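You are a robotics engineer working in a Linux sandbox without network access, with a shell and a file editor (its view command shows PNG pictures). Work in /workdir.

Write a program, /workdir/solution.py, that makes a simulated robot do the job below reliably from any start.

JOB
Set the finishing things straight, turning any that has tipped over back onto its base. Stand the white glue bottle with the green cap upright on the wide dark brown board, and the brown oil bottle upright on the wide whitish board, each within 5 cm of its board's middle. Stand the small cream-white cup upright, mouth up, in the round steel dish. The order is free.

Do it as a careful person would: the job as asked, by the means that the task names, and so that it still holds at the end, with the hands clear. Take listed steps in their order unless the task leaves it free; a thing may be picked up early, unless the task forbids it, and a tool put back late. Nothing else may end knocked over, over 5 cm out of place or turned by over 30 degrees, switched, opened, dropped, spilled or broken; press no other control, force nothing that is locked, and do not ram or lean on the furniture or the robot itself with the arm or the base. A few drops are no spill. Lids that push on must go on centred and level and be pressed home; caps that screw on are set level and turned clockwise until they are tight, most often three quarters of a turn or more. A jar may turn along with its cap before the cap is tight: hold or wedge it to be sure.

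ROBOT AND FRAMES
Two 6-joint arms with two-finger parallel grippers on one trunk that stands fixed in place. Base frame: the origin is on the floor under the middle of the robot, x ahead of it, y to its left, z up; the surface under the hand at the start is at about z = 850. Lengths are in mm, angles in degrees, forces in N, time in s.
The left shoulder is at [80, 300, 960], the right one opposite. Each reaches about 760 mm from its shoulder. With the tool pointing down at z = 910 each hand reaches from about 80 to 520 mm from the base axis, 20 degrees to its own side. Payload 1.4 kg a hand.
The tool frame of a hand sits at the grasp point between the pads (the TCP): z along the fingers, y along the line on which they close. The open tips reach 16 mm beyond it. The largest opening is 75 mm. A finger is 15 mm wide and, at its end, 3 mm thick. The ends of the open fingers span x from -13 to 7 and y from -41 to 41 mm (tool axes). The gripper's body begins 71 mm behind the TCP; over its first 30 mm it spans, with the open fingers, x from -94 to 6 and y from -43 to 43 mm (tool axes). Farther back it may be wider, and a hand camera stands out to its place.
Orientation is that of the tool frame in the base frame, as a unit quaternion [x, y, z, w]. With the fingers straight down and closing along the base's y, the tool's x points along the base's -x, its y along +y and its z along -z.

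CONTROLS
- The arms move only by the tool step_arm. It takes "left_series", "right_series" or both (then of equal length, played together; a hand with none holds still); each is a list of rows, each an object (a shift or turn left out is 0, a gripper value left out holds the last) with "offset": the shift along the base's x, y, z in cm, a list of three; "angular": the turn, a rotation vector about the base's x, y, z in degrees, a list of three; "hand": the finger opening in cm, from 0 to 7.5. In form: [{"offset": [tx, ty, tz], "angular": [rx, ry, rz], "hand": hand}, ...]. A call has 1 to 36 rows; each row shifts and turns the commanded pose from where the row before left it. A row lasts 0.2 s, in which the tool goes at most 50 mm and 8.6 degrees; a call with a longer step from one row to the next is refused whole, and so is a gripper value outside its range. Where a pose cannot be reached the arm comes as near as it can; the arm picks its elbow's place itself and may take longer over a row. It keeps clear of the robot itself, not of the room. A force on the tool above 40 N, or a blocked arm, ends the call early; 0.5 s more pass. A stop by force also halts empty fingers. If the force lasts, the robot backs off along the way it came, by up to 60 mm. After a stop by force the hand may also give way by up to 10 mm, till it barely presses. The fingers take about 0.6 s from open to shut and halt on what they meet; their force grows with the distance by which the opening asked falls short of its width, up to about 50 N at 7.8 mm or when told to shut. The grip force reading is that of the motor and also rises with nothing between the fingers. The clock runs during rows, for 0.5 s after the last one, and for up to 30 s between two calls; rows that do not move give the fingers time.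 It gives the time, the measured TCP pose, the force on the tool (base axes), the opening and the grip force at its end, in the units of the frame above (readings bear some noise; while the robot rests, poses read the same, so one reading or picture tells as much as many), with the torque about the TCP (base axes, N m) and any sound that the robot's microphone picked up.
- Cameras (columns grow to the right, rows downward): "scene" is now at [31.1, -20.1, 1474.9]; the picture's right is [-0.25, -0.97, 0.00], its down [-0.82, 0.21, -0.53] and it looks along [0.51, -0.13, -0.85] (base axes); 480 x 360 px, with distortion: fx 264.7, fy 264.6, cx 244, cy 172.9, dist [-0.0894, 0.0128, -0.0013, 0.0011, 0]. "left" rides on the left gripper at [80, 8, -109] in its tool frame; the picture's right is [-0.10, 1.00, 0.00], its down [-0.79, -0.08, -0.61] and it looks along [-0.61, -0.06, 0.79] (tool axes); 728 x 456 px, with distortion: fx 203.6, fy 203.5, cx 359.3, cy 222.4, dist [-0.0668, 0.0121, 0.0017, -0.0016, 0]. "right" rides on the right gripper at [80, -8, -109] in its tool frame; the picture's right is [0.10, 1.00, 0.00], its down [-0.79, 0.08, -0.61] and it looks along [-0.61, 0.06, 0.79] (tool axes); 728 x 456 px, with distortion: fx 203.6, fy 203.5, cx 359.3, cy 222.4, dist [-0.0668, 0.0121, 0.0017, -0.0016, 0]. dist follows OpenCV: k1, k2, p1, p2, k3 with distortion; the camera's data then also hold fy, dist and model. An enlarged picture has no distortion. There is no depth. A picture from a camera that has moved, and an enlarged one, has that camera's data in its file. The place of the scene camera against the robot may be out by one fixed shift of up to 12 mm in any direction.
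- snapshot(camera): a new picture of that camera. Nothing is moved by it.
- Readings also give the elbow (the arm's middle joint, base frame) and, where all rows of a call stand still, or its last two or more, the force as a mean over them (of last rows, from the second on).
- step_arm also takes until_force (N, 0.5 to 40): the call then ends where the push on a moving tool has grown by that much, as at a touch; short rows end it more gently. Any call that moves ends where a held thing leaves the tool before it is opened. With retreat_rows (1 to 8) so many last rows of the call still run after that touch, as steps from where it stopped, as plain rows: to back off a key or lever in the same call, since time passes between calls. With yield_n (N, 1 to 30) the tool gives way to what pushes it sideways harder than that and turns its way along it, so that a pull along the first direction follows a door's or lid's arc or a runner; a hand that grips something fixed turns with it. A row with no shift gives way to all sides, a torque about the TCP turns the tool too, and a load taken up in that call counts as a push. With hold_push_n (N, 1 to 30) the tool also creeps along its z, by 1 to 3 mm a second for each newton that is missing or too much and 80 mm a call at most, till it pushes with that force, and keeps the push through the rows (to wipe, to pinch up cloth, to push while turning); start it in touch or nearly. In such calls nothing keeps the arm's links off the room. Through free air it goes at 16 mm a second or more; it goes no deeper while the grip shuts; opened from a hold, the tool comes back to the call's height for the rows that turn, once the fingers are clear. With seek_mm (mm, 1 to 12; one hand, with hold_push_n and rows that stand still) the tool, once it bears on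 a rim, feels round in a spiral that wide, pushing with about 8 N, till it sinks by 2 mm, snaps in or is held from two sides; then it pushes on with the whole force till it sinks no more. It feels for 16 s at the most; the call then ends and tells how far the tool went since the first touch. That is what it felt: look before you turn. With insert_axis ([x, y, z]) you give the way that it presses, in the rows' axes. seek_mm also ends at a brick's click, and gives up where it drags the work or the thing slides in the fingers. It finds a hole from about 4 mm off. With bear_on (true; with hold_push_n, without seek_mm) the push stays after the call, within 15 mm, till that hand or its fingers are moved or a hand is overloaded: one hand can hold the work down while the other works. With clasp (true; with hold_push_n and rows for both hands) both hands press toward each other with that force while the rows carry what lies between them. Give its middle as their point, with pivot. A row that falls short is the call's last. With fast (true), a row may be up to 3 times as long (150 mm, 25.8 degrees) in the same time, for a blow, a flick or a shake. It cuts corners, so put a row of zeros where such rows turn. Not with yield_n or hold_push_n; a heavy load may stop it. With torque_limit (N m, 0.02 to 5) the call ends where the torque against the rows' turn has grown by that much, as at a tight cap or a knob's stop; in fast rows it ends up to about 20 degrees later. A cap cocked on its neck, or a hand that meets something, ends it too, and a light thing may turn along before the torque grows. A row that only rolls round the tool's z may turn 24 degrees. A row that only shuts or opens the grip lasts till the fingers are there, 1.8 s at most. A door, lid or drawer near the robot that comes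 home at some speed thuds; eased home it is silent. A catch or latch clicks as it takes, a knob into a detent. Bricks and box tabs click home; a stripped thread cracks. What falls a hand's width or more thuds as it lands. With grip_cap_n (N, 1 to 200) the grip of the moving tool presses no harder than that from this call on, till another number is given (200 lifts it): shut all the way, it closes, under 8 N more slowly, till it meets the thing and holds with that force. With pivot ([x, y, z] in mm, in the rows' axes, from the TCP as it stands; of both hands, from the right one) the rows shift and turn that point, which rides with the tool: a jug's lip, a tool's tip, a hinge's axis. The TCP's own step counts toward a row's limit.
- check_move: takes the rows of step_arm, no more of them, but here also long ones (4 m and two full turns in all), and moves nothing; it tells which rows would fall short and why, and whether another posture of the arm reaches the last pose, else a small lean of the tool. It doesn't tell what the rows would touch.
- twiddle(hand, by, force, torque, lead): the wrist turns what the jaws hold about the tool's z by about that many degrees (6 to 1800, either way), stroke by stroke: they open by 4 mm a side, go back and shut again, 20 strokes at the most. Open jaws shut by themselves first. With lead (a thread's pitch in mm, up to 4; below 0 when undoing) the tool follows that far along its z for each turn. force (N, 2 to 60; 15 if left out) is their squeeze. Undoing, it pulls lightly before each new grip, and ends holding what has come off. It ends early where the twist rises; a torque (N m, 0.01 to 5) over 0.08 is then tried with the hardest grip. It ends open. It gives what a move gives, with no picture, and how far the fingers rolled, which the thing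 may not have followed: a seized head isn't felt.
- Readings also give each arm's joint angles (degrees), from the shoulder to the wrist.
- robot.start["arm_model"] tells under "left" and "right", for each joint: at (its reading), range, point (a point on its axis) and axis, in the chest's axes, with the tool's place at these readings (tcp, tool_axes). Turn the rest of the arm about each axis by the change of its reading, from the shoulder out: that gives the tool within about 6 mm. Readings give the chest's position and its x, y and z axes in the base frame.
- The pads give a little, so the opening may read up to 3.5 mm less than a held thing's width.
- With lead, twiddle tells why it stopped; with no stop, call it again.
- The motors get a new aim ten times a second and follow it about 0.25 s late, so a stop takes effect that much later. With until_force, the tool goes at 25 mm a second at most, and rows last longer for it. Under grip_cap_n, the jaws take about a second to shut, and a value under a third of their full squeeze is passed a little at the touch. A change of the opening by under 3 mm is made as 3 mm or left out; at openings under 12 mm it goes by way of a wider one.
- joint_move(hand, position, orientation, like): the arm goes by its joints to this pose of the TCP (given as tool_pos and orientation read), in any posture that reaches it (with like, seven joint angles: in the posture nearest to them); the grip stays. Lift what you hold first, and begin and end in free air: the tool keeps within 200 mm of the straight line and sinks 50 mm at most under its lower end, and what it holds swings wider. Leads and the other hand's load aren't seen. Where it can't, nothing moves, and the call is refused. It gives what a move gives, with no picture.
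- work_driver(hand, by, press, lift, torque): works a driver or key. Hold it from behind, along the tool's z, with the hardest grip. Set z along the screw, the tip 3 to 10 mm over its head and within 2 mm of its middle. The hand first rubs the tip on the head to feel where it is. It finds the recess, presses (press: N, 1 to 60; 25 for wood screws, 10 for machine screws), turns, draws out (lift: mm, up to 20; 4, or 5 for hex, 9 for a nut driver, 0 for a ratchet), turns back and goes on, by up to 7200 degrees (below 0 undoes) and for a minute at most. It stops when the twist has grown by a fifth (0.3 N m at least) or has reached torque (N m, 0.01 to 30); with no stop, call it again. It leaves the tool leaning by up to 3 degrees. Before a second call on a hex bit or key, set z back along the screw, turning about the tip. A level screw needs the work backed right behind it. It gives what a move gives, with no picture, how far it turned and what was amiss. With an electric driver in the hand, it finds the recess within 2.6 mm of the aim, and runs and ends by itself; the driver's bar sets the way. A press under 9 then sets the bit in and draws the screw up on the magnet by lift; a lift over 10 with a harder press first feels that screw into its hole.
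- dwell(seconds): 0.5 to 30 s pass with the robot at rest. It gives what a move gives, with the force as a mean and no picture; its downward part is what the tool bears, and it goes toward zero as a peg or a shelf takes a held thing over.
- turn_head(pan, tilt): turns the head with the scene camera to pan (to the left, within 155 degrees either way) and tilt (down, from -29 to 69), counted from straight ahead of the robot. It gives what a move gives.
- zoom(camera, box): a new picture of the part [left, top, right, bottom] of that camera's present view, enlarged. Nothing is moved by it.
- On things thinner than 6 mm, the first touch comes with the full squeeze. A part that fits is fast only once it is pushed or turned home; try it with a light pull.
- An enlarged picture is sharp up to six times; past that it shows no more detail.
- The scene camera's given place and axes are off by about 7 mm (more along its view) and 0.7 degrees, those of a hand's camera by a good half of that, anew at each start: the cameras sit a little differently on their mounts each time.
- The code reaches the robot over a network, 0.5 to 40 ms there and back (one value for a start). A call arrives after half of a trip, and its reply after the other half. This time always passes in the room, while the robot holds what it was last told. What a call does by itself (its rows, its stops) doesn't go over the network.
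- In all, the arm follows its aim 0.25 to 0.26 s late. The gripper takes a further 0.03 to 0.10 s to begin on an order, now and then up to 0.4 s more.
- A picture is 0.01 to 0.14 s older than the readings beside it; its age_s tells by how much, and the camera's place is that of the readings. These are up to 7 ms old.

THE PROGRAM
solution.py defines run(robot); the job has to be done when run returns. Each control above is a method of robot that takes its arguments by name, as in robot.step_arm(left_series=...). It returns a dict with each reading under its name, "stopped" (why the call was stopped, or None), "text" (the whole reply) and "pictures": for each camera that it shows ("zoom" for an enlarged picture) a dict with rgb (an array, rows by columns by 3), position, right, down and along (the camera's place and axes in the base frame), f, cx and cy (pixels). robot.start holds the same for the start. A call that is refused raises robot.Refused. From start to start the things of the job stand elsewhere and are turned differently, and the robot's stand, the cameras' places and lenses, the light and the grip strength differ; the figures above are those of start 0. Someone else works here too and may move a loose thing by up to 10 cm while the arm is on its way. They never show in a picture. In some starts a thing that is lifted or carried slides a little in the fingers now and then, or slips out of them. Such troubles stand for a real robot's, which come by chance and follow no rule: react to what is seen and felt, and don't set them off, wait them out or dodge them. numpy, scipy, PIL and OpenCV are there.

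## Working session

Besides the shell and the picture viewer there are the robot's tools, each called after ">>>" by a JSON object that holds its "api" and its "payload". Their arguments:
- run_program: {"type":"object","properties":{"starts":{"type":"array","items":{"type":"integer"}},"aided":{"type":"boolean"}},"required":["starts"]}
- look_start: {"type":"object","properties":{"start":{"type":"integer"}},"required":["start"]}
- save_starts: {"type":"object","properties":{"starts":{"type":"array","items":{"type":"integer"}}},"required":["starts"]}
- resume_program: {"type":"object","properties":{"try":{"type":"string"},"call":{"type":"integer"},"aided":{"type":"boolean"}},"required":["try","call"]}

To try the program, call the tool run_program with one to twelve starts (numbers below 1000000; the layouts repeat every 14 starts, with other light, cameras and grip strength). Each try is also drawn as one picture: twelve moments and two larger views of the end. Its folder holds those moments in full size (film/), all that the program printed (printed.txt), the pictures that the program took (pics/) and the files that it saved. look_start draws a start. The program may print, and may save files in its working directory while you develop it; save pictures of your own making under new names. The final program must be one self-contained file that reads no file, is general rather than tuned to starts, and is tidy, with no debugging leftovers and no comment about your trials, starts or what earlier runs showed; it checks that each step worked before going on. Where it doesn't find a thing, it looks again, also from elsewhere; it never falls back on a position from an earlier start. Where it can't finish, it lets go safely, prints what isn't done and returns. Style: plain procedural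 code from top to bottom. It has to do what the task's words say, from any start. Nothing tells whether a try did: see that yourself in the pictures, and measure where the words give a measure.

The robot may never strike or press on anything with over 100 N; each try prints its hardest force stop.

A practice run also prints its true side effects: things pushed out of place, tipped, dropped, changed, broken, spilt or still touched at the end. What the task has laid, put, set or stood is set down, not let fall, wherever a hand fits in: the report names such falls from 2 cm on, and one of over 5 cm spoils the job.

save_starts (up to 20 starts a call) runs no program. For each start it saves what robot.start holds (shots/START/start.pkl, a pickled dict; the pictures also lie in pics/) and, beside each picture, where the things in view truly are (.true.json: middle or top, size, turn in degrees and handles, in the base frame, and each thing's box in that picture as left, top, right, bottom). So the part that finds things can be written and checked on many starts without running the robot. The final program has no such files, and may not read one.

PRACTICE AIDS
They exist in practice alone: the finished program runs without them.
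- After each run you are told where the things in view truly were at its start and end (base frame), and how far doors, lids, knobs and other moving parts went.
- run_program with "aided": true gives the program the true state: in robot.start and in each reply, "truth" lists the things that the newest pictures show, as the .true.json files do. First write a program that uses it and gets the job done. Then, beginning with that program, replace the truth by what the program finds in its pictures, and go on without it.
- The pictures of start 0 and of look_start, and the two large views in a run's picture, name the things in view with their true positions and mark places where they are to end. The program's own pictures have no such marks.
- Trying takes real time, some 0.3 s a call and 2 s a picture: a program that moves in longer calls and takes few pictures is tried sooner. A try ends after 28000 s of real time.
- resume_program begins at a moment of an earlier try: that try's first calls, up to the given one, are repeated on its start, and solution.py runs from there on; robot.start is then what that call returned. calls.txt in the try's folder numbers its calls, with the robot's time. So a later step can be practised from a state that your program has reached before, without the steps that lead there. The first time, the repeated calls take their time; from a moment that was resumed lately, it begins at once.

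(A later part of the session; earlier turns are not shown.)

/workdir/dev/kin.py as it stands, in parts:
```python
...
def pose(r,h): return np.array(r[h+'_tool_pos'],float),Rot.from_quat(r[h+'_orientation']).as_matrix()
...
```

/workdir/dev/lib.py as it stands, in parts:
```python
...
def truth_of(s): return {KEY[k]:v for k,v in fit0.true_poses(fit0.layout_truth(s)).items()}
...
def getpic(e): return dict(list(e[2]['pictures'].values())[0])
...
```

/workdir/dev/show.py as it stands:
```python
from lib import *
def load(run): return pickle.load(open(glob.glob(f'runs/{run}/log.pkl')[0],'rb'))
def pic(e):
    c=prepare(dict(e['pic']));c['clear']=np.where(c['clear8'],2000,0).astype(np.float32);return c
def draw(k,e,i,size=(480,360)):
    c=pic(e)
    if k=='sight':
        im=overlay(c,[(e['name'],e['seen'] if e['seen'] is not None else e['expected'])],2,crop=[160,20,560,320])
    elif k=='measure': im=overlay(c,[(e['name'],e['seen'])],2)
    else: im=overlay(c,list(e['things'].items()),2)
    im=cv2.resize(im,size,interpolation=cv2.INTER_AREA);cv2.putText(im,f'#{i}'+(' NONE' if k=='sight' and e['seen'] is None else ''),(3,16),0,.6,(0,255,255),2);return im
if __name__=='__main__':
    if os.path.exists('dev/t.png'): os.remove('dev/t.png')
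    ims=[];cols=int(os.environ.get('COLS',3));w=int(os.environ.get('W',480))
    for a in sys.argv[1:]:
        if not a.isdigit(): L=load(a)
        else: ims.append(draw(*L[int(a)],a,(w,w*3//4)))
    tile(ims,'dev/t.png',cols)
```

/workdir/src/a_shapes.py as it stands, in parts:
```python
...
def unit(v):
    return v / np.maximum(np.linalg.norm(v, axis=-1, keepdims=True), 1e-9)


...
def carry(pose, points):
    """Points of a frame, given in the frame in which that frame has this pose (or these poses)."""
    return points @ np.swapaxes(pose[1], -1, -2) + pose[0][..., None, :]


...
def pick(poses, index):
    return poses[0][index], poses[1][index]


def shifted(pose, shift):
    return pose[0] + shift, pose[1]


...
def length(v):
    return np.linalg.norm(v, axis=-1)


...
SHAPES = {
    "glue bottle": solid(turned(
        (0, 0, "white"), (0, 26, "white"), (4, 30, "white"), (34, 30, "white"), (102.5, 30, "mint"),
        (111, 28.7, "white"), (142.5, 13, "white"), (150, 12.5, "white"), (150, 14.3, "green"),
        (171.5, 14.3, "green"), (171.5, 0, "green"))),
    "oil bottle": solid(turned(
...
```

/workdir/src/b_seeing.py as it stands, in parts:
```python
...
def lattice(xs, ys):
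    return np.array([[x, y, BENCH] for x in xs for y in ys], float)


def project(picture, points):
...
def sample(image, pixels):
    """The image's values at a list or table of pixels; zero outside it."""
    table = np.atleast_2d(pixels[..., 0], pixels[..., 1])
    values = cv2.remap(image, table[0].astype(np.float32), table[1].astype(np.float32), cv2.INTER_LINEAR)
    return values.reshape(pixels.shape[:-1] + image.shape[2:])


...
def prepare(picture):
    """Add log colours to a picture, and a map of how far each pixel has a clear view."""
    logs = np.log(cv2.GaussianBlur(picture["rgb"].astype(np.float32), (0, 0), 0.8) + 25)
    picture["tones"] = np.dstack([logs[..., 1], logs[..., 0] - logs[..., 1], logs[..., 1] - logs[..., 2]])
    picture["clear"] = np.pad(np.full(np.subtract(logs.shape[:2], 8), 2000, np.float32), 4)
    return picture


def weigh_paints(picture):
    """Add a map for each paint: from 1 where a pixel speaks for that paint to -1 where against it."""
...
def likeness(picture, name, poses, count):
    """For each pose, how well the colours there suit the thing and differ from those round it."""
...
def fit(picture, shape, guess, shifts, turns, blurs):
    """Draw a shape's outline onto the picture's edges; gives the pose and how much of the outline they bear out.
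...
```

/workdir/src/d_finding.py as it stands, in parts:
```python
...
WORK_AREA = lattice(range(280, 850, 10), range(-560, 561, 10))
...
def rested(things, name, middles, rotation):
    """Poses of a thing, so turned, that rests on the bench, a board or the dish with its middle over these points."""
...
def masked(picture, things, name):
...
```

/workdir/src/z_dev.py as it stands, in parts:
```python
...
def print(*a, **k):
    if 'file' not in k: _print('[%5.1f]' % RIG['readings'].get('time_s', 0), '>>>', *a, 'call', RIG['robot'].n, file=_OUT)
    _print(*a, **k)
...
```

```bash
cd /workdir && cat > dev/q3.py <<'E'
from show import *
np.set_printoptions(precision=2)
pics=[]
for f in sorted(glob.glob('runs/00[34]*/log.pkl')):
    s=int(f.split('start')[1].split('/')[0]);L=pickle.load(open(f,'rb'))
    pics+=[(s,getpic(e)) for e in L if e[0]=='wide']
OFF={0:[22,3,0],3:[13,7,0],7:[10,12,0],14:[16,-1,0],15:[14,1,0],16:[10,2,0],20:[4,8,0],24:[9,3,0]}
for s,c in pics:
    prepare(c);weigh_paints(c);T={n:shifted(p,np.array(OFF[s])) for n,p in truth_of(s).items()}
    m=masked(c,T,'stamp');pose,e=fit(m,SHAPES['stamp'],T['stamp'],(5,5,1),(1,1,3),(3,2,1.5,1,1))
    bench=np.median(sample(c['tones'],project(c,lattice(range(380,800,8),range(-500,500,8)))),0)
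    sh=SHAPES['stamp'];X=carry(pose,sh['skin']);v=(unit(c['position']-X)*(sh['normals']@pose[1].T)).sum(1)>.3
    col=sample(c['tones'],project(c,X))-bench
    poses=rested({},'stamp',WORK_AREA,pose[1]);d=length(poses[0]-pose[0]);i=d.argmin()
    a=likeness(m,'stamp',poses,30);b=likeness(m,'stamp',poses,200)
    print(s,'edges %.2f col %.2f'%(e,likeness(m,'stamp',pick(pose,None),300)[0]),'rank30',(a>a[d<9].max()).sum(),'rank200',(b>b[d<9].max()).sum(),[np.percentile(col[v&(sh['paints']==p)],[16,50,84],axis=0).T[:1].ravel() for p in('print','beech')])
E
python dev/q3.py
```

```text
0 edges 0.58 col 0.19 rank30 24 rank200 30 [array([-0.37, -0.25, -0.11]), array([-0.13,  0.09,  0.21])]
3 edges 0.64 col 0.18 rank30 129 rank200 187 [array([-0.41, -0.3 , -0.12]), array([-0.1 ,  0.07,  0.16])]
7 edges 0.56 col 0.25 rank30 0 rank200 53 [array([-0.43, -0.28, -0.15]), array([-0.14,  0.07,  0.16])]
14 edges 0.65 col 0.18 rank30 0 rank200 71 [array([-0.36, -0.28, -0.17]), array([-0.13,  0.08,  0.18])]
15 edges 0.56 col 0.24 rank30 13 rank200 60 [array([-0.28, -0.2 , -0.08]), array([-0.1 ,  0.09,  0.16])]
16 edges 0.61 col 0.25 rank30 0 rank200 26 [array([-0.46, -0.31, -0.14]), array([-0.1 ,  0.05,  0.15])]
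20 edges 0.69 col 0.07 rank30 1238 rank200 799 [array([-0.4 , -0.33, -0.24]), array([-0.23,  0.07,  0.17])]
24 edges 0.57 col 0.23 rank30 0 rank200 2 [array([-0.32, -0.2 , -0.01]), array([-0.07,  0.12,  0.21])]
```

```bash
cd /workdir && ls src dev && wc -l src/* && cat dev/build.sh && cat src/a_shapes.py
```

```text
dev:
build.sh
exp1.py
exp2.py
fit0.py
geo.py
kin.py
lib.py
m0.png
m1.png
m2.png
mont.py
o1
o2
o3
o4
p1.py
p2.py
p3.py
p4.py
p5.py
p6.py
p7.py
p8.py
p9.py
q1.py
q2.py
q3.py
show.py
summ.py
t.png
t1.py
t2.png
t2.py
t3.py
t4.py
t5.py
t6.py
t7.py
t8.py
t_cup.png
t_dish.png
t_glue.png
t_oil.png
tile.py

src:
a_shapes.py
b_seeing.py
c_arm.py
d_finding.py
e_planning.py
f_job.py
z_dev.py
  152 src/a_shapes.py
  166 src/b_seeing.py
  118 src/c_arm.py
  200 src/d_finding.py
  156 src/e_planning.py
  178 src/f_job.py
   89 src/z_dev.py
 1059 total
#!/bin/sh
cd /workdir
if [ "$1" = final ]; then cat src/[a-y]_*.py > solution.py; else cat src/[a-z]_*.py > solution.py; fi
python -c "import ast;ast.parse(open('solution.py').read())" && wc -l solution.py
"""Stand the glue bottle, the oil bottle and the cup on their places.

Things are found by fitting their shapes to the head camera's pictures, and are measured again by
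the hand camera before they are gripped and while they are held. Grips and paths are chosen for
reach and clearance. After every move the bench is looked over afresh, until all three stand right.

Lengths are in mm and angles in degrees. A pose is a pair (position, rotation matrix); a thing's pose
has its origin in the middle of its base and its z along its axis. A step that fails raises RuntimeError.
"""
import cv2
import numpy as np
from scipy.ndimage import gaussian_filter
from scipy.spatial import cKDTree
from scipy.spatial.transform import Rotation

BENCH = 850.0
UP = np.array([0.0, 0.0, 1.0])
SIDE = {"right": 1, "left": -1}
RANDOM = np.random.default_rng(0)
RIG = {}  # the robot, its latest readings, and what has been learnt about its cameras
JOBS = {"oil bottle": "pale board", "glue bottle": "dark board", "cup": "steel dish"}
SUPPORTS = {"dark board": (120, 55, 22), "pale board": (120, 55, 20), "steel dish": (55, 55, 14)}  # half sizes, top


# ---------------------------------------------------------------- geometry

def unit(v):
    return v / np.maximum(np.linalg.norm(v, axis=-1, keepdims=True), 1e-9)


def turn(axis, degrees):
    """Rotation matrices about axis 0, 1 or 2, for one angle or an array of them."""
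    vectors = np.multiply.outer(degrees, np.eye(3)[axis])
    return Rotation.from_rotvec(vectors.reshape(-1, 3), degrees=True).as_matrix().reshape(vectors.shape + (3,))


def spin(vector):
    return Rotation.from_rotvec(vector, degrees=True).as_matrix()


def carry(pose, points):
    """Points of a frame, given in the frame in which that frame has this pose (or these poses)."""
    return points @ np.swapaxes(pose[1], -1, -2) + pose[0][..., None, :]


def compose(a, b):
    return a[0] + (a[1] @ b[0][..., None])[..., 0], a[1] @ b[1]


def invert(pose):
    back = np.swapaxes(pose[1], -1, -2)
    return -(back @ pose[0][..., None])[..., 0], back


def pick(poses, index):
    return poses[0][index], poses[1][index]


def shifted(pose, shift):
    return pose[0] + shift, pose[1]


def twist(start, end):
    """The rotation vectors that lead from one rotation matrix to another."""
    return Rotation.from_matrix(end @ np.swapaxes(start, -1, -2)).as_rotvec(degrees=True)


def length(v):
    return np.linalg.norm(v, axis=-1)


def angle(a, b):
    return np.degrees(np.arccos(np.clip((a * b).sum(-1), -1, 1)))


# ---------------------------------------------------------------- shapes

def turned(*profile):
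    """Rings of a round part, from (height, radius, paint of the band that ends there)."""
    around = np.radians(np.arange(0, 360, 10))
    return [(np.stack([r * np.cos(around), r * np.sin(around), 0 * around + h], 1), paint)
            for h, r, paint in profile]


def squared(*profile):
    """Rings of a square-cut part, from (height, length, width, paint)."""
    corners = np.array([[1, 1, 0], [-1, 1, 0], [-1, -1, 0], [1, -1, 0]]) / 2
    return [(corners * [length, width, 0] + h * UP, paint) for h, length, width, paint in profile]


def solid(*parts):
    """Triangles, painted surface points and edge points of a body made of stacks of rings."""
    triangles, paints, edges = [], [], []
    for part in parts:
        here = np.array([ring for ring, _ in part])
        beside = np.roll(here, -1, 1)
        normals = unit(np.cross(beside[1:] - here[:-1], here[1:] - beside[:-1]))
        for i, j in np.ndindex(normals.shape[:2]):
            a, b, c, d = here[i, j], beside[i, j], beside[i + 1, j], here[i + 1, j]
            triangles += [(a, b, c), (a, c, d)]
            paints += [part[i + 1][1]] * 2
            lines = [(a, b, normals[i - 1, j], part[i][1] != part[i + 1][1])] if i else []
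            if abs(d[2] - a[2]) > 2:
                lines.append((a, d, normals[i, j - 1], False))
            for start, end, other, painted in lines:
                count = max(1, round(np.linalg.norm(end - start) / 5))
                marked = painted or other @ normals[i, j] < 0.6
                edges += [(start + (k + 0.5) / count * (end - start), unit(end - start), normals[i, j], other, marked)
                          for k in range(count)]
    triangles = np.array(triangles)
    faces = np.cross(triangles[:, 1] - triangles[:, 0], triangles[:, 2] - triangles[:, 0])
    areas = np.cumsum(np.linalg.norm(faces, axis=1) / 2)
    picks = RANDOM.permutation(np.searchsorted(areas, np.arange(10, areas[-1], 20)))
    skin = (RANDOM.dirichlet([1, 1, 1], len(picks))[:, :, None] * triangles[picks]).sum(1)
    return {"triangles": triangles, "edges": [np.array(column) for column in zip(*edges)], "skin": skin,
            "normals": unit(faces[picks]), "paints": np.array(paints)[picks],
            "middle": UP * triangles[..., 2].max() / 2}


SHAPES = {
    "glue bottle": solid(turned(
        (0, 0, "white"), (0, 26, "white"), (4, 30, "white"), (34, 30, "white"), (102.5, 30, "mint"),
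        (111, 28.7, "white"), (142.5, 13, "white"), (150, 12.5, "white"), (150, 14.3, "green"),
        (171.5, 14.3, "green"), (171.5, 0, "green"))),
    "oil bottle": solid(turned(
        (0, 0, "amber"), (0, 28, "amber"), (4, 32, "amber"), (37.5, 32, "amber"), (115.5, 32, "paper"),
        (122, 31, "amber"), (158, 14, "amber"), (171.5, 12, "amber"), (171.5, 15.7, "cocoa"),
        (191.5, 15.7, "cocoa"), (191.5, 0, "cocoa"))),
    "cup": solid(turned((0, 0, "cream"), (0, 36, "cream"), (46, 44.8, "cream"), (3, 33, "cream"), (3, 0, "cream"))),
    "steel dish": solid(turned((11, 0, "wood"), (11, 63, "wood"), (42, 74.5, "wood"), (14, 62, "steel"), (14, 0, "steel"))),
    "dark board": solid(squared((0, 0, 0, "walnut"), (0, 240, 110, "walnut"), (22, 240, 110, "walnut"), (22, 0, 0, "walnut"))),
    "pale board": solid(squared((0, 0, 0, "wood"), (0, 240, 110, "wood"), (20, 240, 110, "wood"), (20, 0, 0, "ash"))),
    "tape roll": solid(turned(
        (0, 38, "black"), (0, 57.5, "black"), (48, 57.5, "black"), (48, 41, "black"), (48, 38, "wood"), (0, 38, "wood"))),
    "tape measure": solid(squared(
        (0, 0, 0, "navy"), (0, 72, 32, "navy"), (40, 72, 32, "navy"), (58, 56, 32, "navy"), (66, 28, 30, "navy"),
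        (66, 0, 0, "navy"))),
    "stamp": solid(
        squared((0, 0, 0, "print"), (0, 62, 28, "print"), (16, 62, 28, "print"), (16, 0, 0, "beech")),
        turned((16, 9.5, "beech"), (36, 6, "beech"), (58, 9.5, "beech"), (61, 13.5, "beech"), (71, 13.5, "beech"),
               (75, 10.5, "beech"), (78, 5, "beech"), (78, 0, "beech"))),
}


def finger(side, opening):
    """Rings of one finger in the tool frame."""
    rings = []
    for z, back, front, thickness in ((-60, -57, 7, 24.5), (-51, -50, 7, 23), (-14, -25, 7, 6), (5, -12, 6.5, 4),
                                      (14, -1.5, 6.5, 3), (15, 3, 5, 1)):
        low, high = sorted([side * opening / 2, side * (opening / 2 + thickness)])
        rings.append((np.array([[front, high, z], [back, high, z], [back, low, z], [front, low, z]], float), "black"))
    return rings
```

```bash
cd /workdir && cat src/b_seeing.py src/c_arm.py
```

```text
# ---------------------------------------------------------------- pictures

# Log brightness, log red/green and log green/blue against the bench top, and their spreads.
PAINTS = {
    "green": ((-0.24, -0.22, -0.06), (0.25, 0.14, 0.06)),
    "white": ((0.29, -0.13, -0.14), (0.18, 0.035, 0.045)),
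    "mint": ((0.21, -0.25, -0.07), (0.18, 0.055, 0.04)),
    "amber": ((-0.80, 0.16, 0.10), (0.37, 0.12, 0.13)),
    "cocoa": ((-0.78, 0.04, 0.00), (0.20, 0.04, 0.045)),
    "paper": ((0.12, -0.06, -0.03), (0.18, 0.03, 0.03)),
    "cream": ((0.10, -0.07, -0.06), (0.19, 0.025, 0.03)),
    "wood": ((-0.25, 0.01, 0.02), (0.20, 0.035, 0.035)),
    "steel": ((-0.61, -0.08, -0.10), (0.28, 0.05, 0.05)),
    "black": ((-0.80, -0.08, -0.11), (0.30, 0.045, 0.055)),
    "navy": ((-0.70, -0.12, -0.21), (0.22, 0.08, 0.14)),
    "walnut": ((-0.32, 0.11, 0.02), (0.15, 0.03, 0.035)),
    "ash": ((0.15, -0.06, -0.08), (0.11, 0.02, 0.02)),
    "print": ((-0.13, -0.02, -0.03), (0.20, 0.025, 0.025)),
    "beech": ((0.16, -0.01, -0.01), (0.16, 0.035, 0.03)),
}


def lattice(xs, ys):
    return np.array([[x, y, BENCH] for x in xs for y in ys], float)


def project(picture, points):
    local = (points - picture["position"]) @ np.transpose([picture["right"], picture["down"], picture["along"]])
    depth = np.maximum(local[..., 2], 1)
    x, y = local[..., 0] / depth, local[..., 1] / depth
    if "dist" in picture:
        k1, k2, p1, p2, _ = picture["dist"]
        r2 = x * x + y * y
        gain = 1 + k1 * r2 + k2 * r2 * r2
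        x, y = x * gain + 2 * p1 * x * y + p2 * (r2 + 2 * x * x), y * gain + 2 * p2 * x * y + p1 * (r2 + 2 * y * y)
    pixels = [picture["cx"] + picture["f"] * x, picture["cy"] + picture.get("fy", picture["f"]) * y]
    return np.clip(np.stack(pixels, -1), -5000, 5000)


def sample(image, pixels):
    """The image's values at a list or table of pixels; zero outside it."""
    table = np.atleast_2d(pixels[..., 0], pixels[..., 1])
    values = cv2.remap(image, table[0].astype(np.float32), table[1].astype(np.float32), cv2.INTER_LINEAR)
    return values.reshape(pixels.shape[:-1] + image.shape[2:])


def ground_range(picture, points):
    return np.linalg.norm((points - picture["position"])[..., :2], axis=-1)


def cover(picture, points, distance):
    """Note that whatever lies farther off than this is hidden within the outline of these points."""
    patch = np.zeros(picture["clear"].shape, np.uint8)
    cv2.fillConvexPoly(patch, cv2.convexHull(project(picture, points).astype(np.int32)), 1)
    patch = cv2.dilate(patch, np.ones((5, 5), np.uint8)) > 0
    picture["clear"][patch] = np.minimum(picture["clear"][patch], distance)


def cover_thing(picture, name, pose):
    if name not in ("dark board", "pale board", "steel dish"):
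        points = carry(pose, SHAPES[name]["edges"][0])
        cover(picture, points, np.percentile(ground_range(picture, points), 10))


def in_view(picture, points, pixels):
    return ground_range(picture, points) < sample(picture["clear"], pixels)


def prepare(picture):
    """Add log colours to a picture, and a map of how far each pixel has a clear view."""
    logs = np.log(cv2.GaussianBlur(picture["rgb"].astype(np.float32), (0, 0), 0.8) + 25)
    picture["tones"] = np.dstack([logs[..., 1], logs[..., 0] - logs[..., 1], logs[..., 1] - logs[..., 2]])
    picture["clear"] = np.pad(np.full(np.subtract(logs.shape[:2], 8), 2000, np.float32), 4)
    return picture


def weigh_paints(picture):
    """Add a map for each paint: from 1 where a pixel speaks for that paint to -1 where against it."""
    bench = lattice(range(380, 800, 8), range(-500, 500, 8))
    pixels = project(picture, bench)
    tones = picture["tones"] - np.median(sample(picture["tones"], pixels)[in_view(picture, bench, pixels)], 0)
    size = np.array([0.1, 0.02, 0.02])
    bins = tuple(np.clip(np.round(tones / size) + 24, 0, 47).astype(int).transpose(2, 0, 1))
    counts = np.zeros((48, 48, 48))
    np.add.at(counts, bins, picture["clear"] > 0)
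    common = (gaussian_filter(counts, 1) / counts.sum() / size.prod() + 0.5)[bins]
    picture["votes"] = {}
    for paint, (mean, spread) in PAINTS.items():
        density = 0.075 / np.prod(spread) * (1 + (((tones - mean) / spread) ** 2).sum(-1) / 4) ** -3.5
        picture["votes"][paint] = ((density - common) / (density + common)).astype(np.float32)


def likeness(picture, name, poses, count):
    """For each pose, how well the colours there suit the thing and differ from those round it."""
    shape = SHAPES[name]
    skin, normals, paints = (shape[key][:count] for key in ("skin", "normals", "paints"))
    points = carry(poses, skin)
    weights = np.maximum((unit(picture["position"] - points) * (normals @ np.swapaxes(poses[1], -1, -2))).sum(-1), 0)
    pixels = project(picture, points)
    around = project(picture, carry(poses, skin + 0.35 * (skin - shape["middle"])))
    seen = weights * in_view(picture, points, pixels)
    score = 0
    for paint in set(paints):
        votes, own = picture["votes"][paint], paints == paint
        score += ((sample(votes, pixels[:, own]) - 0.5 * sample(votes, around[:, own])) * seen[:, own]).sum(1)
    return score / (0.5 * seen.sum(1) + 0.5 * weights.sum(1))


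def outline(picture, shape, pose):
    """Points and directions of the edges that a shape in this pose shows to the camera."""
    points, directions, one_side, other_side, marked = shape["edges"]
    eye = (picture["position"] - pose[0]) @ pose[1]
    rays = points - eye
    one, other = (rays * one_side).sum(1) < 0, (rays * other_side).sum(1) < 0
    shown = np.flatnonzero((one != other) | (one & marked))
    a, b, c = (shape["triangles"] - eye).transpose(1, 0, 2)
    normals = np.cross(b - a, c - a)
    depths = (normals * a).sum(1)
    a, b, c, normals, depths = (v[depths < -1e-6] for v in (a, b, c, normals, depths))
    rays = rays[shown] - 3 * unit(rays[shown])
    behind = (rays @ np.cross(a, b).T < 0) & (rays @ np.cross(b, c).T < 0) & (rays @ np.cross(c, a).T < 0)
    shown = shown[~(behind & (rays @ normals.T < depths)).any(1)]
    return carry(pose, points[shown]), directions[shown] @ pose[1].T


def nearby_edges(picture, points, directions, blur):
    """For each outline point: the way across the outline, the pixels to the picture's edge, and its weight."""
    pixels = project(picture, points)
    along = unit(project(picture, points + 0.1 * directions) - pixels)
    across = along[:, ::-1] * [-1, 1]
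    steps = np.arange(-np.ceil(3 * blur) - 1, np.ceil(3 * blur) + 1.1, 0.5)
    probes = pixels[:, None] + steps[:, None] * across[:, None]
    tones = (sample(picture["tones"], probes + along[:, None]) + sample(picture["tones"], probes - along[:, None])) / 2
    change = np.linalg.norm((tones[:, 4:] - tones[:, :-4]) * [1, 3, 3], axis=2)
    peaks = (change[:, 1:-1] >= change[:, 2:]) & (change[:, 1:-1] > change[:, :-2])
    change, steps = change[:, 1:-1], steps[3:-3]
    weights = peaks * change ** 2 / (change ** 2 + 0.15 ** 2) * np.exp(-steps ** 2 / (2 * blur ** 2))
    weights *= in_view(picture, points[:, None], probes[:, 3:-3])
    return across, (weights * steps).sum(1) / (weights.sum(1) + 1e-9), weights.max(1)


def fit(picture, shape, guess, shifts, turns, blurs):
    """Draw a shape's outline onto the picture's edges; gives the pose and how much of the outline they bear out.

    The pose is free to shift by about shifts (mm) and to turn by about turns (degrees) along the base's axes.
    """
    middle = carry(guess, shape["middle"][None])[0]
    stiffness = 1 / np.square(np.concatenate([np.ones(3) * shifts, np.ones(3) * turns]))
    change, pose = np.zeros(6), guess
    for blur in blurs:
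        points, directions = outline(picture, shape, pose)
        pixels = project(picture, points)
        seen = in_view(picture, points, pixels)
        if seen.sum() < 8:
            return guess, 0.0
        across, gaps, weights = nearby_edges(picture, points[seen], directions[seen], blur)
        arms = np.radians(points[seen] - middle - change[:3])
        moves = list(np.eye(3)) + [np.cross(axis, arms) for axis in np.eye(3)]
        slopes = np.array([((project(picture, points[seen] + move) - pixels[seen]) * across).sum(1) for move in moves])
        pull = slopes * weights / (4 * blur ** 2)
        change += np.linalg.solve(pull @ slopes.T + np.diag(stiffness), pull @ gaps - stiffness * change)
        rotation = spin(change[3:])
        pose = middle + change[:3] + rotation @ (guess[0] - middle), rotation @ guess[1]
    return pose, weights.sum() / max(seen.sum(), 0.5 * len(seen))


# ---------------------------------------------------------------- the arms

LOWEST = np.array([-120, -88, 22, -88, -88, -118])
HIGHEST = np.array([120, 118, 175, 88, 88, 118])
UPPER_ARM, FOREARM, WRIST_LINK, ELBOW_BEND = 264.0, 252.2, 74.0, 13.76
WRIST_TO_TOOL = np.array([44.0, 0.0, 166.3])


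def arm_root(hand):
    return np.array([60.0, -300.0 * SIDE[hand], 960.0])


def forward(hand, joints):
    """The tool's pose, and the places of shoulder, elbow and both wrist joints, at these joint angles."""
    yaw, shoulder, elbow, pitch, swing, roll = np.moveaxis(joints, -1, 0)
    plane = turn(2, yaw)
    places = [arm_root(hand) + 20 * plane[..., 0]]
    slopes = shoulder, shoulder + elbow - ELBOW_BEND, shoulder + elbow + pitch
    for slope, link in zip(slopes, (UPPER_ARM, FOREARM, WRIST_LINK)):
        places.append(places[-1] + link * (plane @ turn(1, slope))[..., 2])
    rotation = plane @ turn(1, slopes[2]) @ turn(0, swing) @ turn(2, roll)
    return (places[-1] + rotation @ WRIST_TO_TOOL, rotation), np.stack(places, -2)


def inverse(hand, pose):
    """The joint angles for tool poses; a pose beyond reach gives an elbow that is out of its range."""
    wrist = pose[0] - pose[1] @ WRIST_TO_TOOL - arm_root(hand)
    yaw = np.arctan2(wrist[..., 1], wrist[..., 0])
    local = turn(2, -np.degrees(yaw)) @ pose[1]
    slope = np.arctan2(local[..., 0, 2], local[..., 2, 2]) % (2 * np.pi)
    swing = -np.arcsin(np.clip(local[..., 1, 2], -1, 1))
    roll = np.arctan2(local[..., 1, 0], local[..., 1, 1])
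    out = length(wrist[..., :2]) - 20 - WRIST_LINK * np.sin(slope)
    up = wrist[..., 2] - WRIST_LINK * np.cos(slope)
    bend = np.arccos(np.clip((out ** 2 + up ** 2 - UPPER_ARM ** 2 - FOREARM ** 2) / (2 * UPPER_ARM * FOREARM), -1, 1))
    shoulder = np.arctan2(out, up) - np.arctan2(FOREARM * np.sin(bend), UPPER_ARM + FOREARM * np.cos(bend))
    elbow = bend + np.radians(ELBOW_BEND)
    return np.degrees(np.stack([yaw, shoulder, elbow, slope - shoulder - elbow, swing, roll], -1))


def slack(joints):
    return np.minimum(joints - LOWEST, HIGHEST - joints).min(-1)


def hand_balls(opening):
    """Balls (x, y, z, radius) in the tool frame that fill the fingers, the gripper, its camera and the wrist."""
    levels = ((13, 0, 5, 1), (4, -11, 5, 2), (-5, -17, 5, 3), (-15, -24, 5, 4), (-32, -36, 5, 13), (-54, -52, 5, 22))
    fingers = [(x, side * (opening / 2 + y), z, 2) for z, back, front, y in levels for side in (1, -1)
               for x in np.linspace(back, front, 2 + (front - back) // 20)]
    body = [(x, y, -90, 21) for x in (-13, -44, -75) for y in (-32, 0, 32)]
    return np.array(fingers + body + [(80, 0, -115, 28), (38, 0, -125, 25), (-44, 0, -130, 44), (-44, 0, -166, 44)], float)


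def arm_balls(hand, joints, balls):
    """Centres and radii, in the base frame, of these balls on the tool and of the balls that fill the arm."""
    pose, places = forward(hand, joints)
    shares = np.linspace(0, 1, 5)[:, None]
    links = [places[..., i, None, :] * (1 - shares) + places[..., i + 1, None, :] * shares for i in (0, 1)]
    return np.concatenate([carry(pose, balls[:, :3])] + links, -2), np.append(balls[:, 3], [48] * 10)


def reading(hand, name):
    return np.array(RIG["readings"][f"{hand}_{name}"], float)


def tool_pose(hand):
    return reading(hand, "tool_pos"), Rotation.from_quat(reading(hand, "orientation")).as_matrix()


def play(hand, rows, **options):
    for first in range(0, len(rows), 36):
        try:
            RIG["readings"] = RIG["robot"].step_arm(**{f"{hand}_series": rows[first:first + 36]}, **options)
        except RIG["robot"].Refused as refusal:
            raise RuntimeError(f"a move of the {hand} arm was refused: {refusal}")
        if RIG["readings"]["stopped"]:
            raise RuntimeError(f"the {hand} arm was stopped: {RIG['readings']['stopped']}")


def row(shift, turning=np.zeros(3)):
    return {"offset": (shift / 10).tolist(), "angular": turning.tolist()}


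def glide(hand, target, pace=10):
    """Move the tool straight from where it is read to the target, by at most pace mm a row."""
    start = tool_pose(hand)
    shift, turning = target[0] - start[0], twist(start[1], target[1])
    count = int(max(length(shift) / pace, length(turning) / 3)) + 1
    play(hand, [row(shift / count, turning / count)] * count + [{}])


def settle(hand, target, within=1.5):
    """Work off what the soft joints have left of a move."""
    for _ in range(4):
        gap = length(target[0] - tool_pose(hand)[0])
        if gap > 30:
            raise RuntimeError(f"the {hand} hand is {gap:.0f} mm off its aim")
        if gap > within:
            glide(hand, target)


def set_fingers(hand, opening):
    """Move the fingers gently to this opening."""
    now = reading(hand, "opening")
    widths = np.linspace(now, opening, int(abs(opening - now) / 10) + 2)[1:]
    play(hand, [{"hand": float(width / 10)} for width in widths] + [{}] * 2)


def follow(hand, path):
    """Run along a finely divided path of joint angles, easing in and out."""
    (places, rotations), _ = forward(hand, path)
    efforts = np.maximum(length(np.diff(places, axis=0)) / 18, length(twist(rotations[:-1], rotations[1:])) / 3.6)
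    progress = np.append(0, np.cumsum(efforts + 1e-6))
    marks = progress[-1] * (1 - np.cos(np.linspace(0, np.pi, int(progress[-1]) + 3))) / 2
    (places, rotations), _ = forward(hand, np.transpose([np.interp(marks, progress, joint) for joint in path.T]))
    play(hand, list(map(row, np.diff(places, axis=0), twist(rotations[:-1], rotations[1:]))) + [{}])
```

```bash
cd /workdir && cat src/d_finding.py
```

```text
# ---------------------------------------------------------------- finding things with the head camera

SEARCH_ORDER = {  # nearer things first, each with the least score that counts as found
    "oil bottle": 0.78, "glue bottle": 0.95, "cup": 0.95, "steel dish": 0.68, "dark board": 0.95, "pale board": 0.95,
    "tape roll": 0.85, "tape measure": 0.8, "stamp": 0.62}
WORK_AREA = lattice(range(280, 850, 10), range(-560, 561, 10))


def middle_of(name, pose):
    return pose[0] + pose[1] @ SHAPES[name]["middle"]


def tilt_of(pose):
    return angle(pose[1][:, 2], UP)


def attitudes(name):
    """The ways in which a thing may rest."""
    upright = [np.eye(3)]
    if name in ("glue bottle", "oil bottle"):
        return upright + list(turn(2, np.arange(0, 360, 15)) @ turn(1, 90))
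    if name == "cup":
        leaning = [turn(2, np.arange(0, 360, 30)) @ turn(1, tilt) for tilt in (25, 48, 79)]
        return upright + list(np.concatenate(leaning)) + [turn(1, 180)]
    if name in ("steel dish", "tape roll"):
        return upright
    return list(turn(2, np.arange(0, 180, 12)))


def rested(things, name, middles, rotation):
    """Poses of a thing, so turned, that rests on the bench, a board or the dish with its middle over these points."""
    floors = np.full(len(middles), BENCH)
    for support, (half_length, half_width, top) in SUPPORTS.items():
        if support in things and name in JOBS:
            local = np.abs((middles - things[support][0]) @ things[support][1])
            floors[(local[:, 0] < half_length) & (local[:, 1] < half_width)] = BENCH + top
    places = middles - rotation @ SHAPES[name]["middle"]
    places[:, 2] = floors - min((SHAPES[name]["triangles"] @ rotation[2]).min(), 0)
    return places, np.broadcast_to(rotation, (len(places), 3, 3))


def head_view(points):
    """An enlarged picture from the head camera that holds these points, with the arms masked out."""
    whole = RIG["head"]
    pixels = project(dict(whole, position=whole["position"] + RIG["head shift"]), points)
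    size = np.array(whole["rgb"].shape[1::-1])
    half = max((np.ptp(pixels, axis=0) / 2 / size).max(), 0.085) * size
    middle = np.clip((pixels.min(0) + pixels.max(0)) / 2, np.minimum(half, size / 2), np.maximum(size - half, size / 2))
    box = np.concatenate([np.maximum(middle - half, 0), np.minimum(middle + half, size)])
    picture = prepare(dict(RIG["robot"].zoom(camera="scene", box=box.tolist())["pictures"]["zoom"]))
    picture["position"] = picture["position"] + RIG["head shift"]
    around = np.outer(np.cos(np.arange(13) / 2), picture["right"]) + np.outer(np.sin(np.arange(13) / 2), picture["down"])
    for hand in SIDE:
        for centre, radius in zip(*arm_balls(hand, inverse(hand, tool_pose(hand)), hand_balls(reading(hand, "opening")))):
            if (centre - picture["position"]) @ picture["along"] > 2 * radius:
                cover(picture, centre + (1.15 * radius + 8) * around, 0)
    return picture


def close_view(things, name, pose):
    """An enlarged picture of one thing, with what stands before it masked out."""
    picture = head_view(carry(pose, SHAPES[name]["skin"] + 25 * SHAPES[name]["normals"]))
    return masked(picture, things, name)


def masked(picture, things, name):
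    picture = dict(picture, clear=picture["clear"].copy())
    for other, pose in things.items():
        if other != name and other not in SUPPORTS:
            points = carry(pose, SHAPES[other]["edges"][0])
            cover(picture, points, np.percentile(ground_range(picture, points), 10))
    return picture


def fit_at_rest(picture, things, name, guess, blurs):
    lean = 12 if name == "cup" and 5 < tilt_of(guess) < 170 else 0.3
    guess = pick(rested(things, name, middle_of(name, guess)[None], guess[1]), 0)
    return fit(picture, SHAPES[name], guess, (20, 20, 0.3), (lean, lean, 15), blurs)


def candidates(picture, things, name, spots):
    """Poses over these spots that suit the picture, best first, each with its score from edges and colours."""
    guesses = []
    for rotation in attitudes(name):
        poses = rested(things, name, spots, rotation)
        poses = pick(poses, np.argsort(-likeness(picture, name, poses, 30))[:300])
        scores = likeness(picture, name, poses, 200)
        guesses += [(scores[i], pick(poses, i)) for i in np.argsort(-scores)[:100]]
    tried, results = np.empty((0, 9)), []
    for _, guess in sorted(guesses, key=lambda guess: -guess[0]):
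        mark = np.concatenate([middle_of(name, guess) / 18, guess[1][:, 2] / 0.3, guess[1][:, 0] / 0.3])
        if len(tried) < (30 if name in JOBS or name in SUPPORTS else 120) and (length(tried - mark) > 1).all():
            tried = np.vstack([tried, mark])
            pose, edges = fit_at_rest(picture, things, name, guess, (4, 3, 2, 1.5, 1, 1))
            results.append((edges + likeness(picture, name, pick(pose, None), 300)[0], pose))
    return sorted(results, key=lambda result: -result[0])


def measure(things, name, guesses):
    """The best fit of a thing in a close view, from these guesses."""
    picture = close_view(things, name, guesses[0])
    fits = [fit_at_rest(picture, things, name, guess, (6, 4, 3, 2, 1.5, 1.5)) for guess in guesses]
    return max(fits, key=lambda result: result[1])[0]


def locate(view, things, name):
    """Bring one thing's pose up to date: keep it, find it anew, or strike it out if it is plainly gone."""
    picture = masked(view, things, name)
    if name in things:
        points, _ = outline(picture, SHAPES[name], things[name])
        shown = in_view(picture, points, project(picture, points)).mean()
        pose, edges = fit_at_rest(picture, things, name, things[name], (2, 1.5, 1))
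        score = edges + likeness(picture, name, pick(pose, None), 300)[0]
        in_place = length(middle_of(name, pose) - middle_of(name, things[name])) < 5
        if shown < 0.3 or (in_place and edges > 0.35 and score > SEARCH_ORDER[name] * (0.5 + 0.5 * shown)):
            return
    found = candidates(picture, things, name, WORK_AREA)
    best, place = found[0][0], middle_of(name, found[0][1])
    if best > SEARCH_ORDER[name]:
        rivals = [pose for score, pose in found if score > best - 0.25 and length(middle_of(name, pose) - place) < 35]
        things[name] = measure(things, name, rivals)
    elif name in things and shown > 0.8:
        del things[name]


def aim_head(pan, tilt):
    RIG["readings"] = RIG["robot"].turn_head(pan=pan, tilt=tilt)
    RIG["head"] = RIG["robot"].snapshot(camera="scene")["pictures"]["scene"]


def look_over(things, names):
    """Bring the poses of these things up to date."""
    view = head_view(np.array([[x, y, z] for x in (330, 800) for y in (-480, 480) for z in (BENCH, BENCH + 100)]))
    weigh_paints(view)
    for name in names:
        locate(view, things, name)


def survey(things):
    """Look the bench over, and again with the head turned elsewhere while a thing of the job is missing."""
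    look_over(things, SEARCH_ORDER)
    for pan, tilt in ((-25, 54), (25, 54), (0, 66), (0, 38)):
        missing = [name for name in [*JOBS, *SUPPORTS] if name not in things]
        if missing:
            aim_head(pan, tilt)
            look_over(things, missing)
            aim_head(0, 50)


def gauge_head_height(things):
    """Correct the head camera's height by the known size of the boards."""
    rises = [fit(close_view(things, name, things[name]), SHAPES[name], things[name], (30, 30, 15), (0.3, 0.3, 5),
                 (6, 4, 3, 2, 1.5, 1.5))[0][0][2] - BENCH for name in ("dark board", "pale board") if name in things]
    rise = np.mean(rises or [0])
    eye = RIG["head"]["position"]
    RIG["head shift"] = -rise * UP
    for name, pose in things.items():
        middle = middle_of(name, pose)
        things[name] = shifted(pose, -rise * (middle - eye) * [1, 1, 0] / (eye - middle)[2])


# ---------------------------------------------------------------- measuring with a hand camera

def gauge_hand_camera(hand):
    """Find where a hand's camera sits on its tool by the outline of the fingers."""
    picture = prepare(dict(RIG["robot"].snapshot(camera=hand)["pictures"][hand]))
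    fingers = solid(*(finger(side, reading(hand, "opening")) for side in (1, -1)))
    tool = tool_pose(hand)
    fits = [fit(picture, fingers, shifted(tool, 5 * tool[1] @ np.subtract(step, 1)), 4, 0.4, (3, 2, 1.5, 1, 1))
            for step in np.ndindex(3, 3, 3)]
    pose, score = max(fits, key=lambda result: result[1])
    place, back = invert(pose if score > 0.35 else tool)
    RIG[hand] = {axis: back @ picture[axis] for axis in ("right", "down", "along")}
    RIG[hand]["position"] = place + back @ picture["position"]


def hand_view(hand):
    """A picture from a hand's camera, placed in the tool frame, with the gripper masked out."""
    picture = prepare(dict(RIG["robot"].snapshot(camera=hand)["pictures"][hand], **RIG[hand]))
    for side in (1, -1):
        cover(picture, np.concatenate([ring for ring, _ in finger(side, reading(hand, "opening"))]), 0)
    cover(picture, np.array([[x, y, z] for x in (-94, 7) for y in (-62, 62) for z in (-58, -100)], float), 0)
    return picture


def sight(hand, name, expected, shifts, turns, tries):
    """A thing's pose in the tool frame, within about these shifts and turns of the expected one; None if it isn't there."""
    picture, shape = hand_view(hand), SHAPES[name]
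    middle, results = middle_of(name, expected), []
    for spread in np.linspace(0, 1.3, tries):
        rotation = spin(spread * RANDOM.normal(size=3) * turns) @ expected[1]
        guess = middle + spread * RANDOM.normal(size=3) * shifts - rotation @ shape["middle"], rotation
        pose, score = fit(picture, shape, guess, shifts, turns, (8, 6, 4, 3, 2, 1.5, 1.2, 1.2))
        tipping = unit(np.cross(expected[1][:, 2], pose[1][:, 2])) * angle(expected[1][:, 2], pose[1][:, 2])
        oddness = length((middle_of(name, pose) - middle) / shifts) ** 2 + length(tipping / turns) ** 2
        results.append((score - 0.008 * oddness, (pose[0], spin(tipping) @ expected[1])))
    score, pose = max(results, key=lambda result: result[0])
    return pose if score > 0.3 else None
```

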